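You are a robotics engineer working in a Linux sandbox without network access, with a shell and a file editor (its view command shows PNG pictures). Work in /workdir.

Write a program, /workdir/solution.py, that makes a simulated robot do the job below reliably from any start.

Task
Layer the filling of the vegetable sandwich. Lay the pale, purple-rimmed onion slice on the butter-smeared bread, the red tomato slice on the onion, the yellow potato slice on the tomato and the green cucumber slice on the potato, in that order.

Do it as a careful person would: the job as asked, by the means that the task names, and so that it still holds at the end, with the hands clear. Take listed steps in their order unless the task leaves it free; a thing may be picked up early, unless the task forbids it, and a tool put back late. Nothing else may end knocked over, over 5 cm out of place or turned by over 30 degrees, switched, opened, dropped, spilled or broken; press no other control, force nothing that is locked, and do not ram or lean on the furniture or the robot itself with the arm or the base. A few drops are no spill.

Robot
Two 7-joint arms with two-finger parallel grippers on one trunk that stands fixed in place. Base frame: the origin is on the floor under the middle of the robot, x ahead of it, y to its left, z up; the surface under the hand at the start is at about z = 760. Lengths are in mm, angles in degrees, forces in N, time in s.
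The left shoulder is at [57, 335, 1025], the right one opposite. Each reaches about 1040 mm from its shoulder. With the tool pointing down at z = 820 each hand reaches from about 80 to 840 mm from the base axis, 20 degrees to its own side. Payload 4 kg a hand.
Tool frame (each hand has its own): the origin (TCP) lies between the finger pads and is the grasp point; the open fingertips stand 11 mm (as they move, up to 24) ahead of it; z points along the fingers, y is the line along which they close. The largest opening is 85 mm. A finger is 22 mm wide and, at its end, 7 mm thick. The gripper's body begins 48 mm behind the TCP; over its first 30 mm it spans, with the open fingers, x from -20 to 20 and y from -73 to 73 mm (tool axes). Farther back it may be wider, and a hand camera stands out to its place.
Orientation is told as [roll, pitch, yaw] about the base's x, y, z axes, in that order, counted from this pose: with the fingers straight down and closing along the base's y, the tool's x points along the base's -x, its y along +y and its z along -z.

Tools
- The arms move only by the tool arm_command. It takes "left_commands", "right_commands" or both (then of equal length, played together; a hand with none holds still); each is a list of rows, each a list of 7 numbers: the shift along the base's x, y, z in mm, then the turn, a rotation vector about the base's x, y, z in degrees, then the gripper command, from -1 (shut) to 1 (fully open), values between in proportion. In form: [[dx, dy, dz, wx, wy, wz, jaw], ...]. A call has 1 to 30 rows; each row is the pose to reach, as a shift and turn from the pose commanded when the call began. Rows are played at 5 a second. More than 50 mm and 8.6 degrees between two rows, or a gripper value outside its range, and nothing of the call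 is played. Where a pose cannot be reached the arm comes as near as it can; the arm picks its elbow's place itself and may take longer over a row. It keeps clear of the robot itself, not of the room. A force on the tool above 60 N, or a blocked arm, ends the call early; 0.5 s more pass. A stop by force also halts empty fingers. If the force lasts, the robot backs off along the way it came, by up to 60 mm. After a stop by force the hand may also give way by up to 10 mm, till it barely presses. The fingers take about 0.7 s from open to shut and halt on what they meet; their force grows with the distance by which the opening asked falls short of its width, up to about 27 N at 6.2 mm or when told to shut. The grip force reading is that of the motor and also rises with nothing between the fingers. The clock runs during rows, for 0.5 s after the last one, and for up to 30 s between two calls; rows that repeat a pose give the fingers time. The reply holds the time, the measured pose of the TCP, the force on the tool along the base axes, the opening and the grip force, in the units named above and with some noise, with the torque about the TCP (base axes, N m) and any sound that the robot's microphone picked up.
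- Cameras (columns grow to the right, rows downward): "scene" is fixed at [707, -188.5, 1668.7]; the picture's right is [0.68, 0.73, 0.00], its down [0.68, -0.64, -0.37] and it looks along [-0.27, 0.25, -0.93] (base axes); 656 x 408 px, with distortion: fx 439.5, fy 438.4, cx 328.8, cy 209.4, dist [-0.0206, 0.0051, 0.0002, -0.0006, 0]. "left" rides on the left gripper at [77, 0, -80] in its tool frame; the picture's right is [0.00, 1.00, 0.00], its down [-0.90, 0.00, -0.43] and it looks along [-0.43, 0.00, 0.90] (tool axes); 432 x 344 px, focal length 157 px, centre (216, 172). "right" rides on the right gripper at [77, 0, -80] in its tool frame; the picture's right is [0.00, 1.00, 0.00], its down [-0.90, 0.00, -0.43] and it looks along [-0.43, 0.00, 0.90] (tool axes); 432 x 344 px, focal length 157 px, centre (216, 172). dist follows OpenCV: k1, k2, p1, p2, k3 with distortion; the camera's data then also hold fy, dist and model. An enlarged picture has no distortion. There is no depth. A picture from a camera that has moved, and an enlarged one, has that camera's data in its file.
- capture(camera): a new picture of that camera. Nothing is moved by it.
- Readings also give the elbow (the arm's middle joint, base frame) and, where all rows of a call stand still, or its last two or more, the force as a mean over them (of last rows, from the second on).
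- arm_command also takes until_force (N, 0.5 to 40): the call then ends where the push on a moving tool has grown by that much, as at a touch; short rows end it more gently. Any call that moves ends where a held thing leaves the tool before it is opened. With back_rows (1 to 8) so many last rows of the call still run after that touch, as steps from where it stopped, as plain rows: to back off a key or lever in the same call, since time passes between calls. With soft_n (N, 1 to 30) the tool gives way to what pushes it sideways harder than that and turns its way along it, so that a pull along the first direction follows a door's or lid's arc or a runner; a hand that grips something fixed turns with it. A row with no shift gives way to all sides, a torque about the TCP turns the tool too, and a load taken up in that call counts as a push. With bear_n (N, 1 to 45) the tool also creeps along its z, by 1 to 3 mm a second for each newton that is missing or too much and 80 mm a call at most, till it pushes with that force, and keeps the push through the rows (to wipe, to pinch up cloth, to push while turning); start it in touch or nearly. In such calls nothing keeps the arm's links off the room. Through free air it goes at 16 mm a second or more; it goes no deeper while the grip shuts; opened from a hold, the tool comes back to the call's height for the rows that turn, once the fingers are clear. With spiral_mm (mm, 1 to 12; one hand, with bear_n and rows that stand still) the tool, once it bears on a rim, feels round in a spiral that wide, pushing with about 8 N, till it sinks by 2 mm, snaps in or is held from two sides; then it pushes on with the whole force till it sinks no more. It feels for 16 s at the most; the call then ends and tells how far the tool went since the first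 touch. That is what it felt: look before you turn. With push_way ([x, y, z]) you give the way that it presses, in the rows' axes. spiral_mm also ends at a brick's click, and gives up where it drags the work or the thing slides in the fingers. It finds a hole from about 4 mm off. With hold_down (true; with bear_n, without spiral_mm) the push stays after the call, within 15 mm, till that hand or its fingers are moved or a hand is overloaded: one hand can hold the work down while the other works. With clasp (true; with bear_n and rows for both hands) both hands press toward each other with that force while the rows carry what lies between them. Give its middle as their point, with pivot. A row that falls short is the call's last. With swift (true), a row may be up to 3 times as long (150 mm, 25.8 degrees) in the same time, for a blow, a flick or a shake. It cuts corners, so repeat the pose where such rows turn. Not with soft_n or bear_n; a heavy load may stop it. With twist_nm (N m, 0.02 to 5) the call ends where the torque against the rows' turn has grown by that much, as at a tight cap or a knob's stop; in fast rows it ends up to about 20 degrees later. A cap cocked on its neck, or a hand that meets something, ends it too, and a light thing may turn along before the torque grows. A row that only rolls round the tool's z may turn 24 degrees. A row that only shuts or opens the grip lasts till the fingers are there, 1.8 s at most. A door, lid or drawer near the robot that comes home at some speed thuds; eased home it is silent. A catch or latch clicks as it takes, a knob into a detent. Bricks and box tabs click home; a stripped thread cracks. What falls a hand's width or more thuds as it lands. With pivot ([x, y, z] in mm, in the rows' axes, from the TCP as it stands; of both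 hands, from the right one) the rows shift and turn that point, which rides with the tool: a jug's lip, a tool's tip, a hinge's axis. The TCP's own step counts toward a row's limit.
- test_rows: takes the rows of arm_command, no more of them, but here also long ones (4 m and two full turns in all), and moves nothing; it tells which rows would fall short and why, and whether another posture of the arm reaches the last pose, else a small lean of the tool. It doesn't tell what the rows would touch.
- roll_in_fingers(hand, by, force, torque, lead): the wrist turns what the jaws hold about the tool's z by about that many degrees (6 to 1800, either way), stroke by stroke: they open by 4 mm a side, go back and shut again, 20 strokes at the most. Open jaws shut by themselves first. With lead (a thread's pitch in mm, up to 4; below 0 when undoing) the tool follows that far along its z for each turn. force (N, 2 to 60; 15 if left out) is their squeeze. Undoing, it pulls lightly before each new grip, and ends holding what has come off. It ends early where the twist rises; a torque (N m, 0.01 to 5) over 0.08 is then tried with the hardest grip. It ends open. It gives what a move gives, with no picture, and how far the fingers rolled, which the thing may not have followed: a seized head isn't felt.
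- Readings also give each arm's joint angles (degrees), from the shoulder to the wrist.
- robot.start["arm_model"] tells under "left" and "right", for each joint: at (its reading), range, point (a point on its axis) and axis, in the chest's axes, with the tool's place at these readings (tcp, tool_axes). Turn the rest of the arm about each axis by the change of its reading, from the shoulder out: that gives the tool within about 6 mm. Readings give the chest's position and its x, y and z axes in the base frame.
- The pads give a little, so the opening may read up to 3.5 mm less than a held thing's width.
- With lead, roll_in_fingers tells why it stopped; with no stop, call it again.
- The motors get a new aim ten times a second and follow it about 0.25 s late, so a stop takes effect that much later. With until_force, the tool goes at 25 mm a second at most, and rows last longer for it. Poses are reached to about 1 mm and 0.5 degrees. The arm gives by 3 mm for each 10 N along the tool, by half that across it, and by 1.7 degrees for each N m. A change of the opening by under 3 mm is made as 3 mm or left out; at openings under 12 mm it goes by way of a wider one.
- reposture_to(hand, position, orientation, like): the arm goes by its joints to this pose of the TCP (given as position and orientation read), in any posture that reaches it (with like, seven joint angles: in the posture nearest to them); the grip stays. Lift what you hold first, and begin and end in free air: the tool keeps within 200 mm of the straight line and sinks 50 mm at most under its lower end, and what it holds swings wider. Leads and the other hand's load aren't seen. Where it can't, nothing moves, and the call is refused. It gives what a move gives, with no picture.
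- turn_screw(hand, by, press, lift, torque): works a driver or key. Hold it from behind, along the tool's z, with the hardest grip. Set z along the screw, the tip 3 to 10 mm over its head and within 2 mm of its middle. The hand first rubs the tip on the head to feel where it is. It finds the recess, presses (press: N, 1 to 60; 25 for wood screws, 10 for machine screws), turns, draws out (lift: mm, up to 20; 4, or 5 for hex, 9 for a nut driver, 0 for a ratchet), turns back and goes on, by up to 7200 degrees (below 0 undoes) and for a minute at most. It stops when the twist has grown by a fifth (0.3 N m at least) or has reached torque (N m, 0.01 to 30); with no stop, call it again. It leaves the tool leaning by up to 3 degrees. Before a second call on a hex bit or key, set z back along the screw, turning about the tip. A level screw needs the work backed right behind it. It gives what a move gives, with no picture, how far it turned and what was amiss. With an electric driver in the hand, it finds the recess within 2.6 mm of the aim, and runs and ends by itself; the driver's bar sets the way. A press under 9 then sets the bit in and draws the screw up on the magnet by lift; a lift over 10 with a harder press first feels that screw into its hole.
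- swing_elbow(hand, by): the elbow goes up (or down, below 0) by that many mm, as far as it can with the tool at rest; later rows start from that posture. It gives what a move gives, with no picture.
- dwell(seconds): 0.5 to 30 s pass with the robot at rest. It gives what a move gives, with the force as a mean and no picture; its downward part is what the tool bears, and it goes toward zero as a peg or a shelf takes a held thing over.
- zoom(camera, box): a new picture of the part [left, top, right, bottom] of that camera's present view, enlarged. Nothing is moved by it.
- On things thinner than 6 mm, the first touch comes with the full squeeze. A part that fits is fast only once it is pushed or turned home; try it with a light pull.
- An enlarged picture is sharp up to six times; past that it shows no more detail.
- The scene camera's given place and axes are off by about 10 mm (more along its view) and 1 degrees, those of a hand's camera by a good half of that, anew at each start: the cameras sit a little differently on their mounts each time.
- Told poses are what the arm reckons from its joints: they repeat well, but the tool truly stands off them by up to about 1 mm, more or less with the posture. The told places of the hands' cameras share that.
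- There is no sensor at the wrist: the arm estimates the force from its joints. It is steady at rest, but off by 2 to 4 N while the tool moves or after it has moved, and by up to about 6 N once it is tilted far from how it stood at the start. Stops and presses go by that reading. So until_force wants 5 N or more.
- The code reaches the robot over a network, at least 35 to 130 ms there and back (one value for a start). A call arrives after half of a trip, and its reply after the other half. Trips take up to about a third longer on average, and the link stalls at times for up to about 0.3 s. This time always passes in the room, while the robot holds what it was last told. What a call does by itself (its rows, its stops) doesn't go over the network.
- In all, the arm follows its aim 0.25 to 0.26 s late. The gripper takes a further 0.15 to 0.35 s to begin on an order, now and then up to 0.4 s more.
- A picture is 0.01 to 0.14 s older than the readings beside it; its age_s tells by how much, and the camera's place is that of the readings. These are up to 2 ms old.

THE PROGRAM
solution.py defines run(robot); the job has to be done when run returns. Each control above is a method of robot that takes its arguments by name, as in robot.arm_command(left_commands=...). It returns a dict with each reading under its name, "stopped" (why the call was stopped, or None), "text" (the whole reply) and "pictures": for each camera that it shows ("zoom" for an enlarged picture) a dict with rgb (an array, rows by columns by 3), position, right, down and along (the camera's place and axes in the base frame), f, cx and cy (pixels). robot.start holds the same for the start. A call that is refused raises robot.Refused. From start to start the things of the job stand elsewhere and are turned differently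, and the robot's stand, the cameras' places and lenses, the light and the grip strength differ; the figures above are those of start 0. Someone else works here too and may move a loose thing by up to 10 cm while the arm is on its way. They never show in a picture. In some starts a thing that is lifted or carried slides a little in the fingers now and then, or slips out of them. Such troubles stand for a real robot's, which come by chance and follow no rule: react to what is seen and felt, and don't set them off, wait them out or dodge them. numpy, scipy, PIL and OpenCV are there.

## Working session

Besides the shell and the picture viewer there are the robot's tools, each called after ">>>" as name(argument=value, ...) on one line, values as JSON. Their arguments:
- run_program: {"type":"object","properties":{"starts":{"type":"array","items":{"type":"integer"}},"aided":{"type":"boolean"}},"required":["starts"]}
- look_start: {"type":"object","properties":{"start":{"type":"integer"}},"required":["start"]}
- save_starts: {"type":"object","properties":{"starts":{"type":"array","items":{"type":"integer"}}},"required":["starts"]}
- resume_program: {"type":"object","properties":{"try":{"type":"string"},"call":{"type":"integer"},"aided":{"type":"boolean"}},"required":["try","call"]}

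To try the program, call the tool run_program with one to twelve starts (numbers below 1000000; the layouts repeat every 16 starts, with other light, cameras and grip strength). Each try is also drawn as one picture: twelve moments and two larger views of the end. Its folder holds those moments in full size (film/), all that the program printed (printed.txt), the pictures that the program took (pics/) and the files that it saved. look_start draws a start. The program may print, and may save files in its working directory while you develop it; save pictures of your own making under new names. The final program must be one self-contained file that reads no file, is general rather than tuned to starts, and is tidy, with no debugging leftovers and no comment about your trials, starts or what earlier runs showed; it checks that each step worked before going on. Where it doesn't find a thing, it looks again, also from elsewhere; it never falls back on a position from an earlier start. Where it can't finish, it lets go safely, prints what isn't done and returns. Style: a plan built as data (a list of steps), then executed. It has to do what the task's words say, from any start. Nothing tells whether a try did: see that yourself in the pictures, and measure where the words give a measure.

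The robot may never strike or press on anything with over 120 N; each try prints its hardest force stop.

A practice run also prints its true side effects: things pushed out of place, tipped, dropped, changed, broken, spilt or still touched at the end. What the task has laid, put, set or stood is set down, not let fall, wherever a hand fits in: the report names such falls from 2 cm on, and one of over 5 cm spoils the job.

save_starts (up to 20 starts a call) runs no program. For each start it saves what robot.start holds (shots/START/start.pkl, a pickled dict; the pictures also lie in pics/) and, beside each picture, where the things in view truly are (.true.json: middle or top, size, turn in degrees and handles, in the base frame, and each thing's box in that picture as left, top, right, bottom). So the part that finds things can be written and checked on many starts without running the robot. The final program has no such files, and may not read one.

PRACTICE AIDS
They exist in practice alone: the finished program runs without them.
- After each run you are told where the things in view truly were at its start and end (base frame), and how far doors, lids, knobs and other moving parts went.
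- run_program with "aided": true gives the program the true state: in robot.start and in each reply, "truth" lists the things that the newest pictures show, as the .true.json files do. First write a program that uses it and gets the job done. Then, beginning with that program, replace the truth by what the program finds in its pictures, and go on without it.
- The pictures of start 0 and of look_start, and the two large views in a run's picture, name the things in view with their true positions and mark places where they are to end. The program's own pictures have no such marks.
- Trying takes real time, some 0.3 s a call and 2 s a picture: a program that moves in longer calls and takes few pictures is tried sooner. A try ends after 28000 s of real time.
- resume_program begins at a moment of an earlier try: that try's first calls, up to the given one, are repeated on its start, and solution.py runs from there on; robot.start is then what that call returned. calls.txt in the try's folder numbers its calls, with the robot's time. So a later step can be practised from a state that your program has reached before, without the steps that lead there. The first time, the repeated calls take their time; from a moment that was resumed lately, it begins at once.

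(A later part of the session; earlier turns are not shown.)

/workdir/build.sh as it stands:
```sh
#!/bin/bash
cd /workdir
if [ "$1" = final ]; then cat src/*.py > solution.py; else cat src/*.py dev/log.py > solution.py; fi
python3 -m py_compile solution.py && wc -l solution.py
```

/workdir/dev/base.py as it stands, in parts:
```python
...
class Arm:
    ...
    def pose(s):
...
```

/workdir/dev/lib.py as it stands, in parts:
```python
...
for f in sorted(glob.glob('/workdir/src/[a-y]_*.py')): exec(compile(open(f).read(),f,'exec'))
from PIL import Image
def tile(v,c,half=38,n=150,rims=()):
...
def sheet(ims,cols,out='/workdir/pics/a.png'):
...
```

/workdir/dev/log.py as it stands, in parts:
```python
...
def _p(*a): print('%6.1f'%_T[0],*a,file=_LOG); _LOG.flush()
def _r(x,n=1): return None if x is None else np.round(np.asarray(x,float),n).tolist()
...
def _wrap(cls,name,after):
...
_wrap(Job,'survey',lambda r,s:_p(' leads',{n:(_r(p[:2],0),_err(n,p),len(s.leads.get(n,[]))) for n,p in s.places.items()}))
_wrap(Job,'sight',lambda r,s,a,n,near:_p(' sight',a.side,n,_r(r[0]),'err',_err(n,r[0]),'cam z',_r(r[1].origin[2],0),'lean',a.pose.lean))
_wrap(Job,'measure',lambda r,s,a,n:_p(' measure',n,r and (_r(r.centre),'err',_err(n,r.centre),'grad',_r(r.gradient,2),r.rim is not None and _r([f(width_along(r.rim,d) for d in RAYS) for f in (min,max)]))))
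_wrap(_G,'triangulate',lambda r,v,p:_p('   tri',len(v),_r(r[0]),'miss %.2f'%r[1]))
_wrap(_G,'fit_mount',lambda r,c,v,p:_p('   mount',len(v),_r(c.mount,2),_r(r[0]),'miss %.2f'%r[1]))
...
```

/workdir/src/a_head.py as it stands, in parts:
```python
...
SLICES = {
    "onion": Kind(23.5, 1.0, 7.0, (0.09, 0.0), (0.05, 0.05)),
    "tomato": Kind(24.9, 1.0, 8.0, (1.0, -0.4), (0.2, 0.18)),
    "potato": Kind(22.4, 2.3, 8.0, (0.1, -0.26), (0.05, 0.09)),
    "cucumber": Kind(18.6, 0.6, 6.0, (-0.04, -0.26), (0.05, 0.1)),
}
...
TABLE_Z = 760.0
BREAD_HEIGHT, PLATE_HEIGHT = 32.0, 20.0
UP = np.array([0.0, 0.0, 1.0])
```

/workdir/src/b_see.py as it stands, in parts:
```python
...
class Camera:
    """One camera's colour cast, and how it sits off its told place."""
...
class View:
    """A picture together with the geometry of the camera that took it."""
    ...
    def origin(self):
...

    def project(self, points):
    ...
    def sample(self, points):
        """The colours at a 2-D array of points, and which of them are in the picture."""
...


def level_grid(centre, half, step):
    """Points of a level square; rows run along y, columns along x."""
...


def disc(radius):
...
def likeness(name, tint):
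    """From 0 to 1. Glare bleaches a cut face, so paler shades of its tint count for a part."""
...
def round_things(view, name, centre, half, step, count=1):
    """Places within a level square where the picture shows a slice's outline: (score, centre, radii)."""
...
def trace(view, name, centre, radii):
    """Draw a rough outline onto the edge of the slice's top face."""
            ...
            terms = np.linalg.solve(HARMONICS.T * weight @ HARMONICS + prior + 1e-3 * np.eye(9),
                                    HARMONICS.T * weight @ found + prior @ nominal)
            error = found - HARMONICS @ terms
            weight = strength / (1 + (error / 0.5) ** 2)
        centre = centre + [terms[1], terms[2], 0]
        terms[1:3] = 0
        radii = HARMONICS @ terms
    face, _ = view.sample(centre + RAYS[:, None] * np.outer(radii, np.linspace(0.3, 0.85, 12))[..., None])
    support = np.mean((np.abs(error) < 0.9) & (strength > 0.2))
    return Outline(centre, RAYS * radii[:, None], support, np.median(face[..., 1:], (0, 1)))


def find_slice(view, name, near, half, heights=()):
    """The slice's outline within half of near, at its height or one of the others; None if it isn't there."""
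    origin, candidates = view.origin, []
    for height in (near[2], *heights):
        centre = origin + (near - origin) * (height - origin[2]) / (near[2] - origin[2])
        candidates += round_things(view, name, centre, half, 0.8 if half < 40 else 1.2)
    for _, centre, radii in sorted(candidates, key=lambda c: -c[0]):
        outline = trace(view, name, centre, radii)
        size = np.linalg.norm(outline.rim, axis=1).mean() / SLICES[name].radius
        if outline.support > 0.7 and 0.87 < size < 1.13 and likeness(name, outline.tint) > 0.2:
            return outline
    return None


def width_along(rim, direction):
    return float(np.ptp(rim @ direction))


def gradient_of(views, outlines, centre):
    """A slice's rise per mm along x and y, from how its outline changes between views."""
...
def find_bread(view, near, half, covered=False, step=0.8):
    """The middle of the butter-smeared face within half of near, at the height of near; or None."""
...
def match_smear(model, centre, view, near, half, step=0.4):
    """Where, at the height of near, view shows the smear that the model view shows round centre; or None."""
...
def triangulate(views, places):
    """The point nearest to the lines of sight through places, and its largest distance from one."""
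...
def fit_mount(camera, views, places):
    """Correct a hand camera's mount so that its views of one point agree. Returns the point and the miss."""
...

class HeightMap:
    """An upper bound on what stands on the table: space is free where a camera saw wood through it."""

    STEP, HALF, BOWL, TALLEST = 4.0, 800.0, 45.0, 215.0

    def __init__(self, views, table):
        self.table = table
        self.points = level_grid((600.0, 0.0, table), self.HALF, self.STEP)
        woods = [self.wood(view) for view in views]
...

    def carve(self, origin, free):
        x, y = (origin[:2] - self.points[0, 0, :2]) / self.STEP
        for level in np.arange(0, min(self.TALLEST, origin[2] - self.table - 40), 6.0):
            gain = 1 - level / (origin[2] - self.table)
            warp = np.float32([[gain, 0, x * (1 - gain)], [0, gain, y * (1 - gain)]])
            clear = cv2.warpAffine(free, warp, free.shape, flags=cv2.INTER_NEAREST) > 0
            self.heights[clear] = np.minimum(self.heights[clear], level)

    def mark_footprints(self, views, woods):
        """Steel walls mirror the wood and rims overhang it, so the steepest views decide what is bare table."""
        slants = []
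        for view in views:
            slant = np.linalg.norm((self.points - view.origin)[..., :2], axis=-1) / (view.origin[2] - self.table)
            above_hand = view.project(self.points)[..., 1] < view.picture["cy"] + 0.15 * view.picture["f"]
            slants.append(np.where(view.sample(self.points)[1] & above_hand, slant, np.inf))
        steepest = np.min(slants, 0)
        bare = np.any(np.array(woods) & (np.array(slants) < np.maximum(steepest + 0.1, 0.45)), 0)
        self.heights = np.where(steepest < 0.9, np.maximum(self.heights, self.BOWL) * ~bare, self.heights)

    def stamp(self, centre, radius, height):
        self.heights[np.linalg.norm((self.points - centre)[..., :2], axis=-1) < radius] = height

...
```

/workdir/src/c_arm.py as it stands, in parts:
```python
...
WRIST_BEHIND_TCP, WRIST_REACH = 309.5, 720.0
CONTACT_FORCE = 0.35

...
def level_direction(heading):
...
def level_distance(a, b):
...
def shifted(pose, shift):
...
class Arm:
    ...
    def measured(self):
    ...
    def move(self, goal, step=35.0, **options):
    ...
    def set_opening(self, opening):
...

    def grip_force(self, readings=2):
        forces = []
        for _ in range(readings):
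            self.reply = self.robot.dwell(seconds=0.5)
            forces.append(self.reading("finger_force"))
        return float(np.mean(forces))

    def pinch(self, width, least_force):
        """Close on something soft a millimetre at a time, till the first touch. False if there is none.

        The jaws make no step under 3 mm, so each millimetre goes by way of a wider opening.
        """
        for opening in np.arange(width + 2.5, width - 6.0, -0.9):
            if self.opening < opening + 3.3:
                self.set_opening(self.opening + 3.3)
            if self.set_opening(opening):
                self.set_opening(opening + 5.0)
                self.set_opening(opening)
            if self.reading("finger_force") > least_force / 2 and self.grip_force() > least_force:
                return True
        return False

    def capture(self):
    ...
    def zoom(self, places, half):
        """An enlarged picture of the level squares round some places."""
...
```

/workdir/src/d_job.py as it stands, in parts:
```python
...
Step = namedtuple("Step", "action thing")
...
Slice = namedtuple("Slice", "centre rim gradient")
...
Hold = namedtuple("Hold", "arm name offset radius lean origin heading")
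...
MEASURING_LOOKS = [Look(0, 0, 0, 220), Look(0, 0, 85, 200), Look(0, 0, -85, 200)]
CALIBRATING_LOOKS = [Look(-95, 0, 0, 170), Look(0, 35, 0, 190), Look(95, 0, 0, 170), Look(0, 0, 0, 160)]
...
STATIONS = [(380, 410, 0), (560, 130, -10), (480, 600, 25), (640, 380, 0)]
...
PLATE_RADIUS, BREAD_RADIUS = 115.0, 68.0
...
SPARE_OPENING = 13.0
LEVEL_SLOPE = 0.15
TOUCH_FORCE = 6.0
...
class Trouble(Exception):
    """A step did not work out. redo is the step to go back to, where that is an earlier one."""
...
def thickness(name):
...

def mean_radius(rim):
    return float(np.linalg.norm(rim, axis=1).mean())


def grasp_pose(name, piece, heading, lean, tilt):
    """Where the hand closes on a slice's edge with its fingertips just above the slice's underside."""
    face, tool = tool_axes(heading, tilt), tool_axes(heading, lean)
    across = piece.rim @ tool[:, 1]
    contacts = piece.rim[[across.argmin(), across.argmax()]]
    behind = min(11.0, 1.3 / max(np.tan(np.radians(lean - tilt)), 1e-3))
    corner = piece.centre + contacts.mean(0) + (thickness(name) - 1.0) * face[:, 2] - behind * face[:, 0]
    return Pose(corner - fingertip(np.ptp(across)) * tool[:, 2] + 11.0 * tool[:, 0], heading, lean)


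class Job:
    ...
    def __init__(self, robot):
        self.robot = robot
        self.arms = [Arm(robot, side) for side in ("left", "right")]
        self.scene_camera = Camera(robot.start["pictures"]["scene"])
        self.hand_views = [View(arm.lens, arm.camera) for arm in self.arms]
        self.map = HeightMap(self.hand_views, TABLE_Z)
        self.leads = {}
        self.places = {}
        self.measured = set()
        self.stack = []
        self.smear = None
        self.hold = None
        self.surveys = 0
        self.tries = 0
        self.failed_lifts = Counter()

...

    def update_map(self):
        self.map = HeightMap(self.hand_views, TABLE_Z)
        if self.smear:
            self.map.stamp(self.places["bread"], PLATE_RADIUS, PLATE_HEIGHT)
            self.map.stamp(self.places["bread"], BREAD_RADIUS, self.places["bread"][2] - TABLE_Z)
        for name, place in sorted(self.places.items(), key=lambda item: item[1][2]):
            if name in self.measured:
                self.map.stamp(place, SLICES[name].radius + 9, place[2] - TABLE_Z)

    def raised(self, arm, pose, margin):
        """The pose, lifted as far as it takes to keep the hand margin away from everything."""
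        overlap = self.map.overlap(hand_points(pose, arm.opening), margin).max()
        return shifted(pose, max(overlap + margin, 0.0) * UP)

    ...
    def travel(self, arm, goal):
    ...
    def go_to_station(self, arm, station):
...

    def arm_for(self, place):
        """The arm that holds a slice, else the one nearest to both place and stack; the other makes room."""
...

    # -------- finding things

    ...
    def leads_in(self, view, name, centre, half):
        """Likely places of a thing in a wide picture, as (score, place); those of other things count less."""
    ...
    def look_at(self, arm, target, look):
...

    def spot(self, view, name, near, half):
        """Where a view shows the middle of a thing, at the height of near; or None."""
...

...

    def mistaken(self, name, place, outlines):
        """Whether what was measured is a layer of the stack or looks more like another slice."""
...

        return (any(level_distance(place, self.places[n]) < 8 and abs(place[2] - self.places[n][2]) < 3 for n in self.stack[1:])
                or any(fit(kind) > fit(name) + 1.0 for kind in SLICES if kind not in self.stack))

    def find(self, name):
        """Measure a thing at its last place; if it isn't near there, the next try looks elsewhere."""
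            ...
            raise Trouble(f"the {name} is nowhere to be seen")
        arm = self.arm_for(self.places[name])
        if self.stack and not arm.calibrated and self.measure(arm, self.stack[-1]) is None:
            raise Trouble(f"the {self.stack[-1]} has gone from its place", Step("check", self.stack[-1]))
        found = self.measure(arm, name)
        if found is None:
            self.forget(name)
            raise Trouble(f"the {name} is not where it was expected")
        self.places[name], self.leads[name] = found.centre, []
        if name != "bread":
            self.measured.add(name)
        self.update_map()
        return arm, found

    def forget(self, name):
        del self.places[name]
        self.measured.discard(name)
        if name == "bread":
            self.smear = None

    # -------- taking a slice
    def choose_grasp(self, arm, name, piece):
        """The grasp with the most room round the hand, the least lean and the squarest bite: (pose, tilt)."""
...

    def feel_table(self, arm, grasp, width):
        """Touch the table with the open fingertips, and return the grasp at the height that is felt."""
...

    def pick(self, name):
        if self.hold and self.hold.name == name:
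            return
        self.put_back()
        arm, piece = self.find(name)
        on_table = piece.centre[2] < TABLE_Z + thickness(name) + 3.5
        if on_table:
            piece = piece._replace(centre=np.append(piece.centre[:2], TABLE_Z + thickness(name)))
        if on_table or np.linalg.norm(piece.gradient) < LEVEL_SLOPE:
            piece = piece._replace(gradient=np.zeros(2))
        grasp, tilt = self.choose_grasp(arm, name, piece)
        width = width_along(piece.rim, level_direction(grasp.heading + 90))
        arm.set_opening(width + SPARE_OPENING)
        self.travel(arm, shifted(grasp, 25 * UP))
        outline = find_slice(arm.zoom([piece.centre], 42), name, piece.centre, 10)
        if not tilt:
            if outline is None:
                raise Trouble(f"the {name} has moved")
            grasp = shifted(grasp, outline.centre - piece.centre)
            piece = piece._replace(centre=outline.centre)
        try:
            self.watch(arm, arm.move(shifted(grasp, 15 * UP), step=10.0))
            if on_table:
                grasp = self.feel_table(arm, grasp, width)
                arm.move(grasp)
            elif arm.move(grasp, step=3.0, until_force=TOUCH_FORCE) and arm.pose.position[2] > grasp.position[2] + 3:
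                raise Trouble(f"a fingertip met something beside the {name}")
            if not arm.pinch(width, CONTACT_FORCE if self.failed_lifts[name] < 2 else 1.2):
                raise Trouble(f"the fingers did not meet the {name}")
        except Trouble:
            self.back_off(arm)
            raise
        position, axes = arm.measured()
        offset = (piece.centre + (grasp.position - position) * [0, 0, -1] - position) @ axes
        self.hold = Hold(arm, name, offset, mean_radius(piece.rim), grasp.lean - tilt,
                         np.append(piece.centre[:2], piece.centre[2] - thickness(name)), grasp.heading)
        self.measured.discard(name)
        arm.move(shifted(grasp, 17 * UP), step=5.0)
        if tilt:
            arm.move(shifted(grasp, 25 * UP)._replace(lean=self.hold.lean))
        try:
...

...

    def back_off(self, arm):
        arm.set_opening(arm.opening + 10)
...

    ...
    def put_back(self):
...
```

View /workdir/runs/009_start0/film.png

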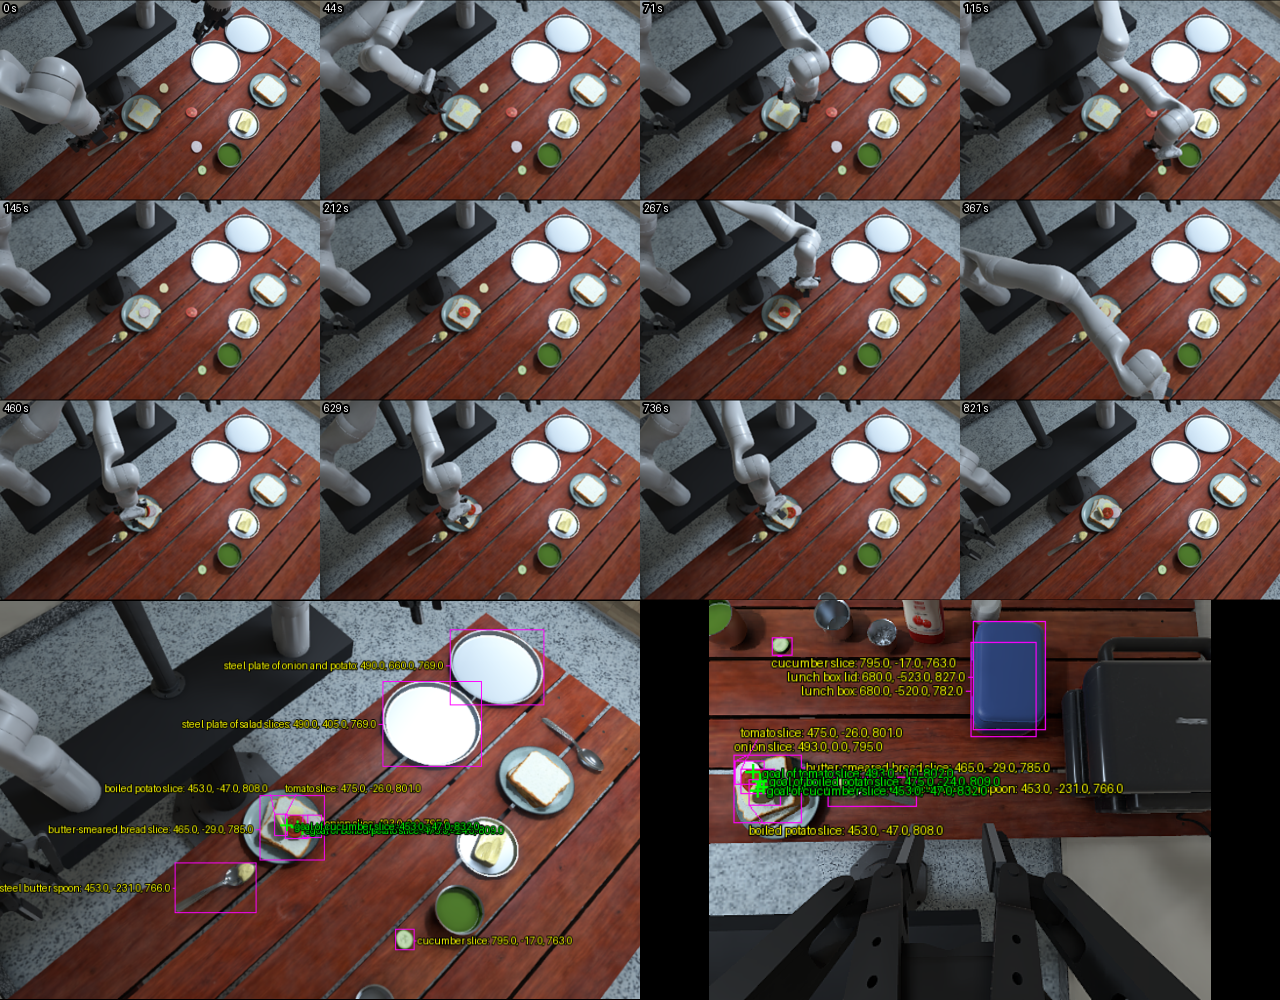

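```bash
cd /workdir && cat > dev/t6.py <<'EOF'
exec(open('/workdir/dev/lib.py').read())
def load(r):
    D=pickle.load(open(r+'/data.pkl','rb'))
    last={e['side']:e['mount'] for e in D}
    for e in D:
        c=Camera.__new__(Camera); c.cast=e['cast']; c.mount=last[e['side']]; e['v']=View(e['pic'],c)
    return D
def top(e,n):
    t=e['truth'][n]; return np.array([*t['centre'][:2],t['top_z'] if 'top_z' in t else t['foot_top_z'][1]],float)
if __name__=='__main__':
    r=sys.argv[1]; D=load(r); s=int(r.split('start')[1]); st=pickle.load(open(f'shots/{s}/start.pkl','rb'))
    V=[View(st['pictures'][h],next(e['v'].camera for e in D if e['side']==h)) for h in ('left','right')]
    W=[e['v'] for e in D if not e['args']]
    ims=[]
    for k in (2,3,5,9):
        m=HeightMap(V+W[:k],760.)
        im=cv2.applyColorMap(np.clip(m.heights*1.18,0,255).astype('u1'),cv2.COLORMAP_TURBO)[...,::-1].copy()
        ims.append(cv2.resize(im[60:340,80:310],None,fx=1.5,fy=1.5,interpolation=0))
    for v in W[:4]: ims.append(cv2.resize(v.picture['rgb'],(ims[0].shape[1],ims[0].shape[0])))
    sheet(ims,4)
EOF
python3 dev/t6.py runs/009_start0
```

```text
(no output)
```

View /workdir/pics/a.png

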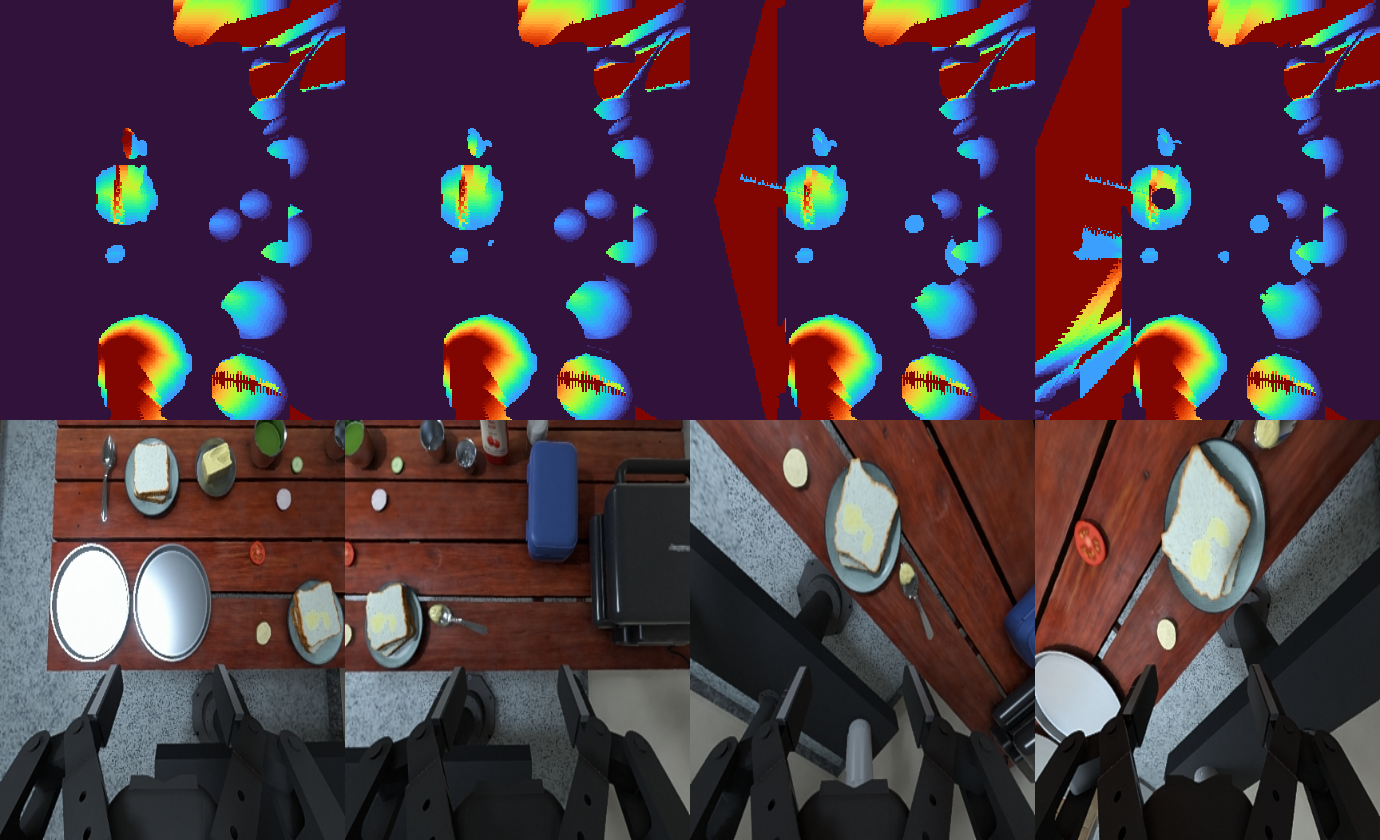

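```bash
cd /workdir && python3 - <<'EOF'
s=open('src/b_see.py').read()
a=s.index('class HeightMap:'); b=s.index('    def carve(self')
s=s[:a]+'''def convex_fill(mask):
    filled = np.zeros(mask.shape, np.uint8)
    if mask.any():
        cv2.fillConvexPoly(filled, cv2.convexHull(cv2.findNonZero(mask.astype(np.uint8))), 1)
    return filled


class HeightMap:
    """An upper bound on what stands on the table: space is free where a camera saw wood through it."""

    STEP, HALF, BOWL, TALLEST = 4.0, 800.0, 45.0, 215.0

    def __init__(self, views, table):
        self.table = table
        self.points = level_grid((600.0, 0.0, table), self.HALF, self.STEP)
        woods, slants = map(np.array, zip(*(self.wood(view) for view in views)))
        seen = woods.any(0)
        labels, _ = ndimage.label(cv2.dilate(seen.astype(np.uint8), disc(3)))
        top = convex_fill(seen & (labels == 1 + np.argmax(np.bincount(labels[seen], minlength=2)[1:])))
        self.heights = np.full(seen.shape, self.TALLEST, np.float32)
        for view, wood in zip(views, woods):
            self.carve(view.origin, cv2.erode(wood, disc(5)) & top)
        # Steel walls mirror the wood and rims overhang it, so the steepest views decide what is bare table.
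        steepest = slants.min(0)
        bare = np.any(woods & (slants < np.maximum(steepest + 0.1, 0.45)), 0)
        self.heights = np.where(steepest < 0.9, np.maximum(self.heights, self.BOWL) * ~bare, self.heights)
        before_table = convex_fill(top | (self.points[..., 0] < 0)) > cv2.erode(top, disc(7))
        self.heights[before_table] = 0

    def wood(self, view):
        """Where a hand's view shows wood, and its slant there; that is infinite where the hand may be in the way."""
        colour, inside = view.sample(self.points)
        light, red, blue = np.moveaxis(colour, -1, 0)
        above_hand = inside & (view.project(self.points)[..., 1] < view.picture["cy"] + 0.15 * view.picture["f"])
        wood = ((above_hand | inside & (light > 3.5) & (red > 0.5)) & (red > 0.28) & (red < 1.15)
                & (blue < 0.05 - 0.2 * red) & (blue > -0.15 - 0.5 * red))
        wood = cv2.morphologyEx(wood.astype(np.uint8), cv2.MORPH_OPEN, disc(1))
        slant = np.linalg.norm((self.points - view.origin)[..., :2], axis=-1) / (view.origin[2] - self.table)
        return cv2.morphologyEx(wood, cv2.MORPH_CLOSE, disc(2.3)), np.where(above_hand, slant, np.inf)

'''+s[b:]
a=s.index('    def mark_footprints('); b=s.index('    def stamp(')
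s=s[:a]+s[b:]
s=s.replace('''    support = np.mean((np.abs(error) < 0.9) & (strength > 0.2))
''','''    support = np.mean((np.abs(error) < 0.9) & (strength > 0.2))
    DEBUG.append(strength * (np.abs(error) < 0.9))
''')
open('src/b_see.py','w').write(s)
EOF
sed -i 's/^from PIL import Image/from PIL import Image\nDEBUG=[]/' dev/lib.py
python3 dev/t6.py runs/009_start0; cp pics/a.png pics/b.png
cat > dev/t7.py <<'EOF'
__name__='x'; exec(open('/workdir/dev/t6.py').read())
D=load('runs/009_start0'); ims=[]
for e in D:
    if not e['args'] or e['t']<85 or e['t']>445: continue
    P=e['args'][0][-1]; v=e['v']
    n=min(SLICES,key=lambda n:np.linalg.norm(top(e,n)-P-[0,0,20]) if e['truth'][n] else 1e9)
    X=top(e,n)
    if e['t']>375: n='cucumber'; X=P if e['t']<398 else np.array([434,-76,793.])
    c=round_things(v,n,X,10,.8)
    if not c: ims.append(tile(v,X)); continue
    o=trace(v,n,*c[0][1:]); st=DEBUG[-1]
    im=tile(v,o.centre,n=120,rims=[(o.centre+o.rim,(0,255,255))]); ims.append(im)
    cv2.putText(im,'%.2f %.2f r%.1f'%(c[0][0],o.support,np.linalg.norm(o.rim,axis=1).mean()),(2,10),0,.36,(255,255,0))
    cv2.putText(im,'%.2f %.2f %.2f'%tuple(np.percentile(st,[15,25,50])),(2,116),0,.36,(255,0,255))
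ims=[cv2.resize(i,(120,120)) for i in ims]
sheet(ims,11)
EOF
python3 dev/t7.py
```

```text
(no output)
```

View /workdir/pics/a.png

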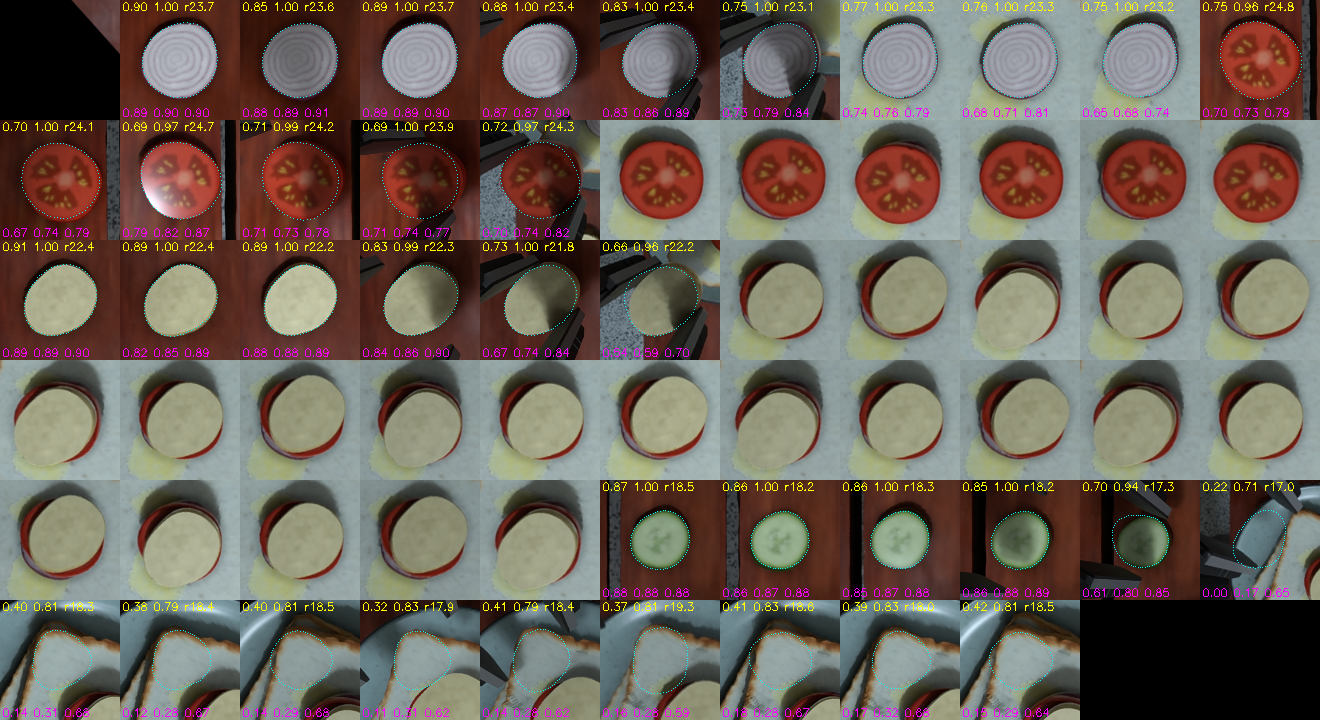

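```bash
cd /workdir && python3 - <<'EOF'
s=open('src/b_see.py').read()
s=s.replace('''    support = np.mean((np.abs(error) < 0.9) & (strength > 0.2))
    DEBUG.append(strength * (np.abs(error) < 0.9))
''','''    support = np.mean((np.abs(error) < 0.9) & (strength > 0.45))
''')
s=s.replace('''    for _, centre, radii in sorted(candidates, key=lambda c: -c[0]):
        outline = trace(view, name, centre, radii)
        size = np.linalg.norm(outline.rim, axis=1).mean() / SLICES[name].radius
        if outline.support > 0.7 and 0.87 < size < 1.13 and likeness(name, outline.tint) > 0.2:
''','''    for score, centre, radii in sorted(candidates, key=lambda c: -c[0]):
        outline = trace(view, name, centre, radii)
        size = mean_radius(outline.rim) / SLICES[name].radius
        if score > 0.35 and outline.support > 0.74 and 0.87 < size < 1.13 and likeness(name, outline.tint) > 0.2:
''')
s=s.replace('''def width_along(rim, direction):''','''def mean_radius(rim):
    return float(np.linalg.norm(rim, axis=1).mean())


def width_along(rim, direction):''')
open('src/b_see.py','w').write(s)

s=open('src/c_arm.py').read()
s=s.replace("CONTACT_FORCE = 0.35","CONTACT_FORCE = 0.45")
s=s.replace('''    def grip_force(self, readings=2):
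        forces = []
        for _ in range(readings):''','''    def grip_force(self):
        forces = []
        for _ in range(4):''')
s=s.replace("np.arange(width + 2.5, width - 6.0, -0.9)","np.arange(width + 2.0, width - 5.0, -0.9)")
open('src/c_arm.py','w').write(s)

s=open('src/d_job.py').read()
s=s.replace('''def mean_radius(rim):
    return float(np.linalg.norm(rim, axis=1).mean())


''','')
s=s.replace("(thickness(name) - 1.0) * face","(thickness(name) - 1.2) * face")
a=s.index('    def update_map(self):'); b=s.index('    def raised(self')
s=s[:a]+'''    def update_map(self):
        self.map = HeightMap(self.hand_views, TABLE_Z)
        for name in sorted(self.measured, key=lambda name: (name != "bread", self.places[name][2])):
            self.stamp(name, self.places[name])

    def stamp(self, name, place):
        if name == "bread":
            self.map.stamp(place, PLATE_RADIUS, PLATE_HEIGHT)
        self.map.stamp(place, BREAD_RADIUS if name == "bread" else SLICES[name].radius + 9, place[2] - TABLE_Z)

'''+s[b:]
a=s.index('    def arm_for(self'); b=s.index('    # -------- finding things')
s=s[:a]+'''    def arm_for(self, name):
        """The arm that reaches both a thing and the bread best; the other one makes room."""
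        places = [self.places[n] for n in (name, "onion" if name == "bread" else "bread") if n in self.places]

        def effort(arm):
            farthest = max(level_distance(arm.shoulder, place) for place in places)
            return max(farthest, 600) + 0.1 * farthest + 30 * (arm is not self.working)

        self.working = self.hold.arm if self.hold else min(self.arms, key=effort)
        for arm in self.arms:
            if arm is not self.working:
                self.go_to_station(arm, STATIONS[0])
        return self.working

'''+s[b:]
s=s.replace("        self.hold = None\n        self.surveys","        self.hold = None\n        self.working = None\n        self.surveys")
a=s.index('    def spot(self'); b=s.index('    def mistaken(self')
s=s[:a]+'''    def spot(self, view, name, near, half, heights=()):
        """Where a view shows the middle of a thing, at the height of near or one of the others; or None."""
        if name == "bread":
            return match_smear(*self.smear, view, near, half)
        outline = find_slice(view, name, near, half, heights)
        return outline and outline.centre

    def sight(self, arm, name, near):
        """Bring the camera above a thing that is within a hand's length of near: its rough place and a view."""
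        if not self.look_at(arm, near, MEASURING_LOOKS[0]):
            raise Trouble(f"the {name} is out of reach")
        wide = arm.capture()
        self.hand_views.append(wide)
        if name == "bread":
            leads = self.leads_in(wide, name, near, 190)
        else:
            view = arm.zoom([near], 65)
            place = self.spot(view, name, near, 28)
            if place is not None:
                return place, view
            leads = [lead for rise in (0, 18, 36, 54) for lead in
                     self.leads_in(wide, name, np.append(near[:2], TABLE_Z + thickness(name) + rise), 150)]
        if not leads:
            return None, None
        lead = max(leads, key=lambda f: f[0] - level_distance(f[1], near) / 2000)[1]
        if level_distance(lead, near) > 30:
            self.look_at(arm, lead, MEASURING_LOOKS[0])
        if name == "bread":
            view = arm.zoom([lead], 95)
            return find_bread(view, lead, 20), view
        view = arm.zoom([lead], 55)
        return self.spot(view, name, lead, 15, lead[2] + np.array([-12, 12])), view

    def measure(self, arm, name):
        """Locate a thing from several sides; a camera's first use also finds how it sits on its hand."""
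        place, first = self.sight(arm, name, self.places[name])
        if place is None:
            return None
        self.update_map()
        self.stamp(name, place)
        views = [first]
        for look in MEASURING_LOOKS[1:] + ([] if arm.calibrated else CALIBRATING_LOOKS):
            if self.look_at(arm, place, look):
                views.append(arm.zoom([place], 58))
        for half, rises in ((22, (-15, 15, 30)), (10, ()), (6, ())):
            if name == "bread":
                self.smear = (first, place)
            seen = [(v, p) for v in views for p in [self.spot(v, name, place, half, place[2] + np.array(rises))]
                    if p is not None]
            if len(seen) < (2 if arm.calibrated else 6):
                raise Trouble(f"the {name} does not show from enough sides")
            place, miss = triangulate(*zip(*seen)) if arm.calibrated else fit_mount(arm.camera, *zip(*seen))
        if miss > 1.5 or not TABLE_Z < place[2] < TABLE_Z + 100:
            raise Trouble(f"the views of the {name} do not agree")
        arm.calibrated = True
        if name == "bread":
            return Slice(place, None, np.zeros(2))
        views = [view for view, _ in seen]
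        outlines = [find_slice(view, name, point, 4) for view, point in seen]
        if None in outlines:
            raise Trouble(f"the {name} has no clear outline")
        if self.mistaken(name, place, outlines):
            return None
        return Slice(place, np.mean([o.rim for o in outlines], 0), gradient_of(views, outlines, place))

'''+s[b:]
s=s.replace('''        return (any(level_distance(place, self.places[n]) < 8 and abs(place[2] - self.places[n][2]) < 3 for n in self.stack[1:])
''','''        layers = [self.places[layer] for layer in self.stack[1:] if layer != name]
        return (any(level_distance(place, p) < 8 and abs(place[2] - p[2]) < 3 for p in layers)
''')
s=s.replace('''        arm = self.arm_for(self.places[name])
        if self.stack and not arm.calibrated and self.measure(arm, self.stack[-1]) is None:
            raise Trouble(f"the {self.stack[-1]} has gone from its place", Step("check", self.stack[-1]))
''','''        arm = self.arm_for(name)
        if self.stack and not arm.calibrated:
            top = self.measure(arm, self.stack[-1])
            if top is None or level_distance(top.centre, self.places[self.stack[-1]]) > 8:
                raise Trouble(f"the {self.stack[-1]} has moved", Step("check", self.stack[-1]))
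''')
s=s.replace('''            self.forget(name)
''','''            del self.places[name]
            self.measured.discard(name)
''')
s=s.replace('''        if name != "bread":
            self.measured.add(name)
        self.update_map()
        return arm, found

    def forget(self, name):
        del self.places[name]
        self.measured.discard(name)
        if name == "bread":
            self.smear = None
''','''        self.measured.add(name)
        self.update_map()
        return arm, found
''')
a=s.index('    def feel_table(self'); b=s.index('    def back_off(self')
s=s[:a]+'''    def pick(self, name):
        if self.hold and self.hold.name == name:
            return
        self.put_back()
        arm, piece = self.find(name)
        on_table = abs(piece.centre[2] - TABLE_Z - thickness(name)) < 3.5
        if on_table:
            piece = piece._replace(centre=np.append(piece.centre[:2], TABLE_Z + thickness(name)))
        if on_table or np.linalg.norm(piece.gradient) < LEVEL_SLOPE:
            piece = piece._replace(gradient=np.zeros(2))
        grasp, tilt = self.choose_grasp(arm, name, piece)
        width = width_along(piece.rim, level_direction(grasp.heading + 90))
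        arm.set_opening(width + SPARE_OPENING)
        self.travel(arm, shifted(grasp, 25 * UP))
        centre = piece.centre if tilt else self.spot(arm.zoom([piece.centre], 42), name, piece.centre, 10)
        if centre is None:
            raise Trouble(f"the {name} has moved")
        grasp = shifted(grasp, centre - piece.centre)
        self.close_on(arm, name, grasp, width)
        position, axes = arm.measured()
        self.hold = Hold(arm, name, (centre - position) @ axes, mean_radius(piece.rim), grasp.lean - tilt,
                         centre - thickness(name) * UP, grasp.heading)
        self.measured.discard(name)
        arm.move(shifted(grasp, 32 * UP), step=6.0)
        if tilt:
            arm.move(arm.pose._replace(lean=self.hold.lean))
        try:
            self.confirm_hold(arm.zoom([self.held_centre()], 42))
        except Trouble:
            self.failed_lifts[name] += 1
            raise
        self.update_map()

    def close_on(self, arm, name, grasp, width):
        arm.move(shifted(grasp, 14 * UP), step=10.0)
        arm.move(grasp, step=4.0, until_force=TOUCH_FORCE)
        if arm.pose.position[2] > grasp.position[2] + 2.5:
            self.back_off(arm)
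            raise Trouble(f"a fingertip met something beside the {name}")
        if np.linalg.norm(arm.pose.position - grasp.position) > 0.5:
            arm.move(grasp)
        if not arm.pinch(width, CONTACT_FORCE if self.failed_lifts[name] < 2 else 1.2):
            self.back_off(arm)
            raise Trouble(f"the fingers did not meet the {name}")

    def held_centre(self):
        position, axes = self.hold.arm.measured()
        return position + axes @ self.hold.offset

    def confirm_hold(self, view):
        """Note how the slice sits in the fingers now, or that it has left them."""
        hold, expected = self.hold, self.held_centre()
        outline = find_slice(view, hold.name, expected, 8)
        if outline and abs(mean_radius(outline.rim) / hold.radius - 1) < 0.06:
            position, axes = hold.arm.measured()
            self.hold = hold._replace(offset=(outline.centre - position) @ axes)
        elif hold.arm.grip_force() < 0.6 * CONTACT_FORCE:
            start = hold.origin + thickness(hold.name) * UP
            self.places[hold.name] = np.append(expected[:2], start[2])
            self.leads[hold.name] = [start, (start + self.places[hold.name]) / 2]
            self.hold = None
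            self.back_off(hold.arm)
            raise Trouble(f"the {hold.name} is not in the fingers", Step("pick", hold.name))

'''+s[b:]
open('src/d_job.py','w').write(s)
s=open('dev/log.py').read()
s='\n'.join(l for l in s.split('\n') if 'feel_table' not in l)
s=s.replace("_r(r[1].origin[2],0)","r[1] and _r(r[1].origin[2],0)")
s=s.replace("_wrap(_G,'triangulate',lambda r,v,p:_p('   tri',len(v),_r(r[0]),'miss %.2f'%r[1]))","_wrap(_G,'triangulate',lambda r,v,p:_p('   tri',len(v),_r(r[0]),'miss %.2f'%r[1]) if len(v)<3 or r[1]>.6 else None)")
open('dev/log.py','w').write(s)
EOF
./build.sh
cat > dev/t7.py <<'EOF'
__name__='x'; exec(open('/workdir/dev/t6.py').read())
D=load('runs/009_start0')
for e in D:
    if not e['args'] or not 200<e['t']<355: continue
    n='tomato' if e['t']<235 else 'potato'; v=e['v']; X=top(e,n)
    c=round_things(v,n,X,10,.8); o=trace(v,n,*c[0][1:])
    print(n,'%.2f %.2f'%(c[0][0],o.support),(o.centre-X).round(1)[:2],end='; ')
EOF
python3 dev/t7.py
```

```text
1078 solution.py
tomato 0.72 0.96 [-0.8  0.7]; tomato 0.81 1.00 [-1.7  0.3]; tomato 0.79 1.00 [-2.2  1. ]; tomato 0.81 1.00 [-1.4 -0.3]; tomato 0.81 1.00 [-1.8  0.1]; tomato 0.79 1.00 [-2.2  1.1]; tomato 0.80 0.99 [-1.7  0.2]; potato 0.91 1.00 [0.7 1.5]; potato 0.89 1.00 [0.7 1.6]; potato 0.89 1.00 [1.  1.4]; potato 0.83 0.99 [0.7 1.1]; potato 0.73 1.00 [ 0.1 -0. ]; potato 0.66 0.94 [-1.1 -0.5]; potato 0.81 1.00 [-0.2  1.1]; potato 0.82 1.00 [-0.7  1.8]; potato 0.73 0.81 [ 0.6 -0.4]; potato 0.81 1.00 [-0.3  1.1]; potato 0.82 1.00 [-0.9  1.9]; potato 0.77 0.92 [ 1.1 -0.1]; potato 0.81 1.00 [-0.4  1. ]; potato 0.83 1.00 [-0.6  1.8]; potato 0.75 1.00 [0.2 0. ]; potato 0.81 1.00 [-0.1  1.3]; potato 0.82 1.00 [-0.6  1.7]; potato 0.73 0.79 [ 0.8 -0.5]; potato 0.81 1.00 [-0.3  1.2]; potato 0.82 1.00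 [-0.9  1.6]; potato 0.78 0.90 [0.8 0.1]; potato 0.81 1.00 [-0.5  1.1]; potato 0.83 1.00 [-0.5  1.9]; potato 0.74 0.96 [-0.1 -0.2]; potato 0.81 1.00 [-0.2  1.2]; potato 0.82 1.00 [-0.7  1.6]; potato 0.73 0.81 [ 0.7 -0.4]; 
```

View /workdir/pics/b.png

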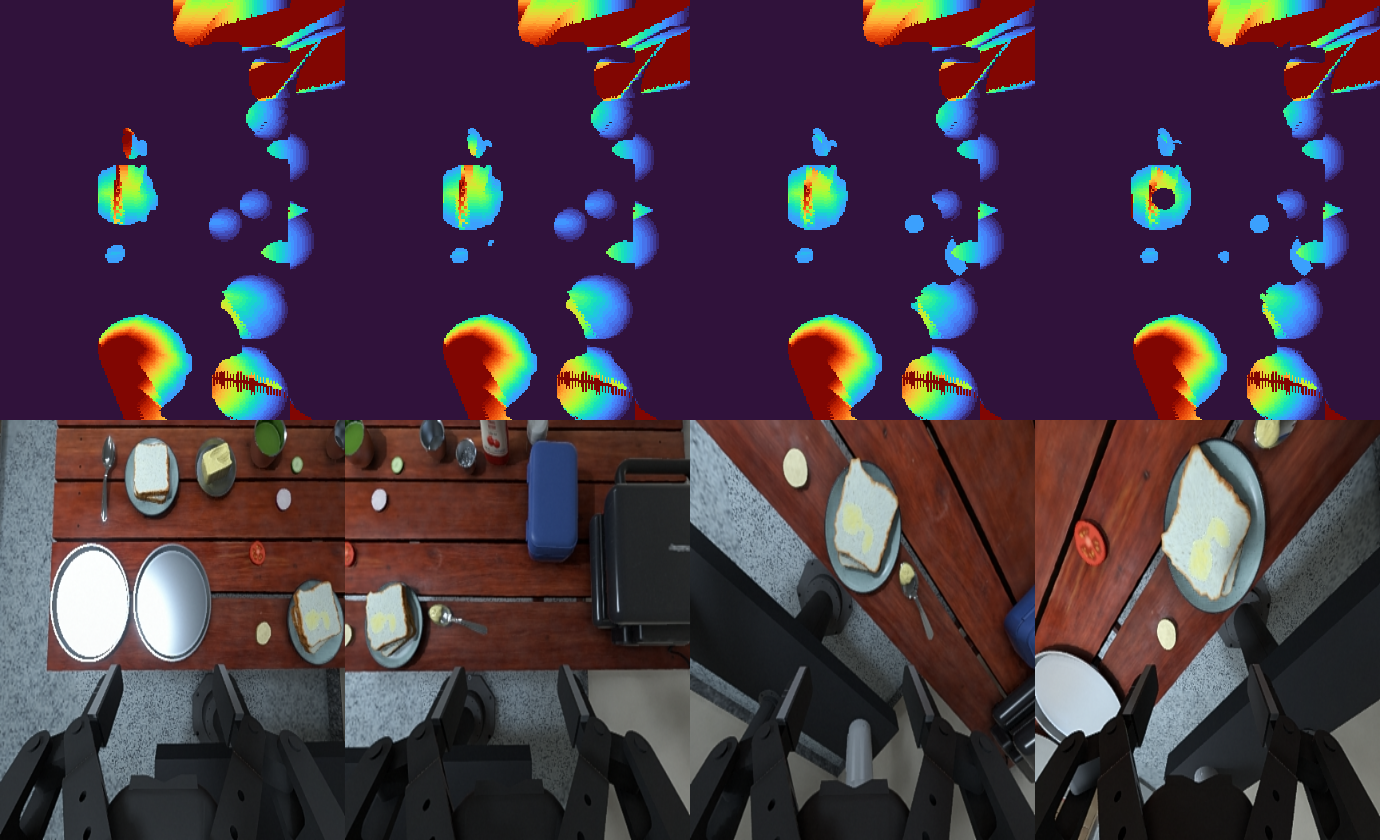

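```bash
cd /workdir && ./build.sh
```

```text
1078 solution.py
```

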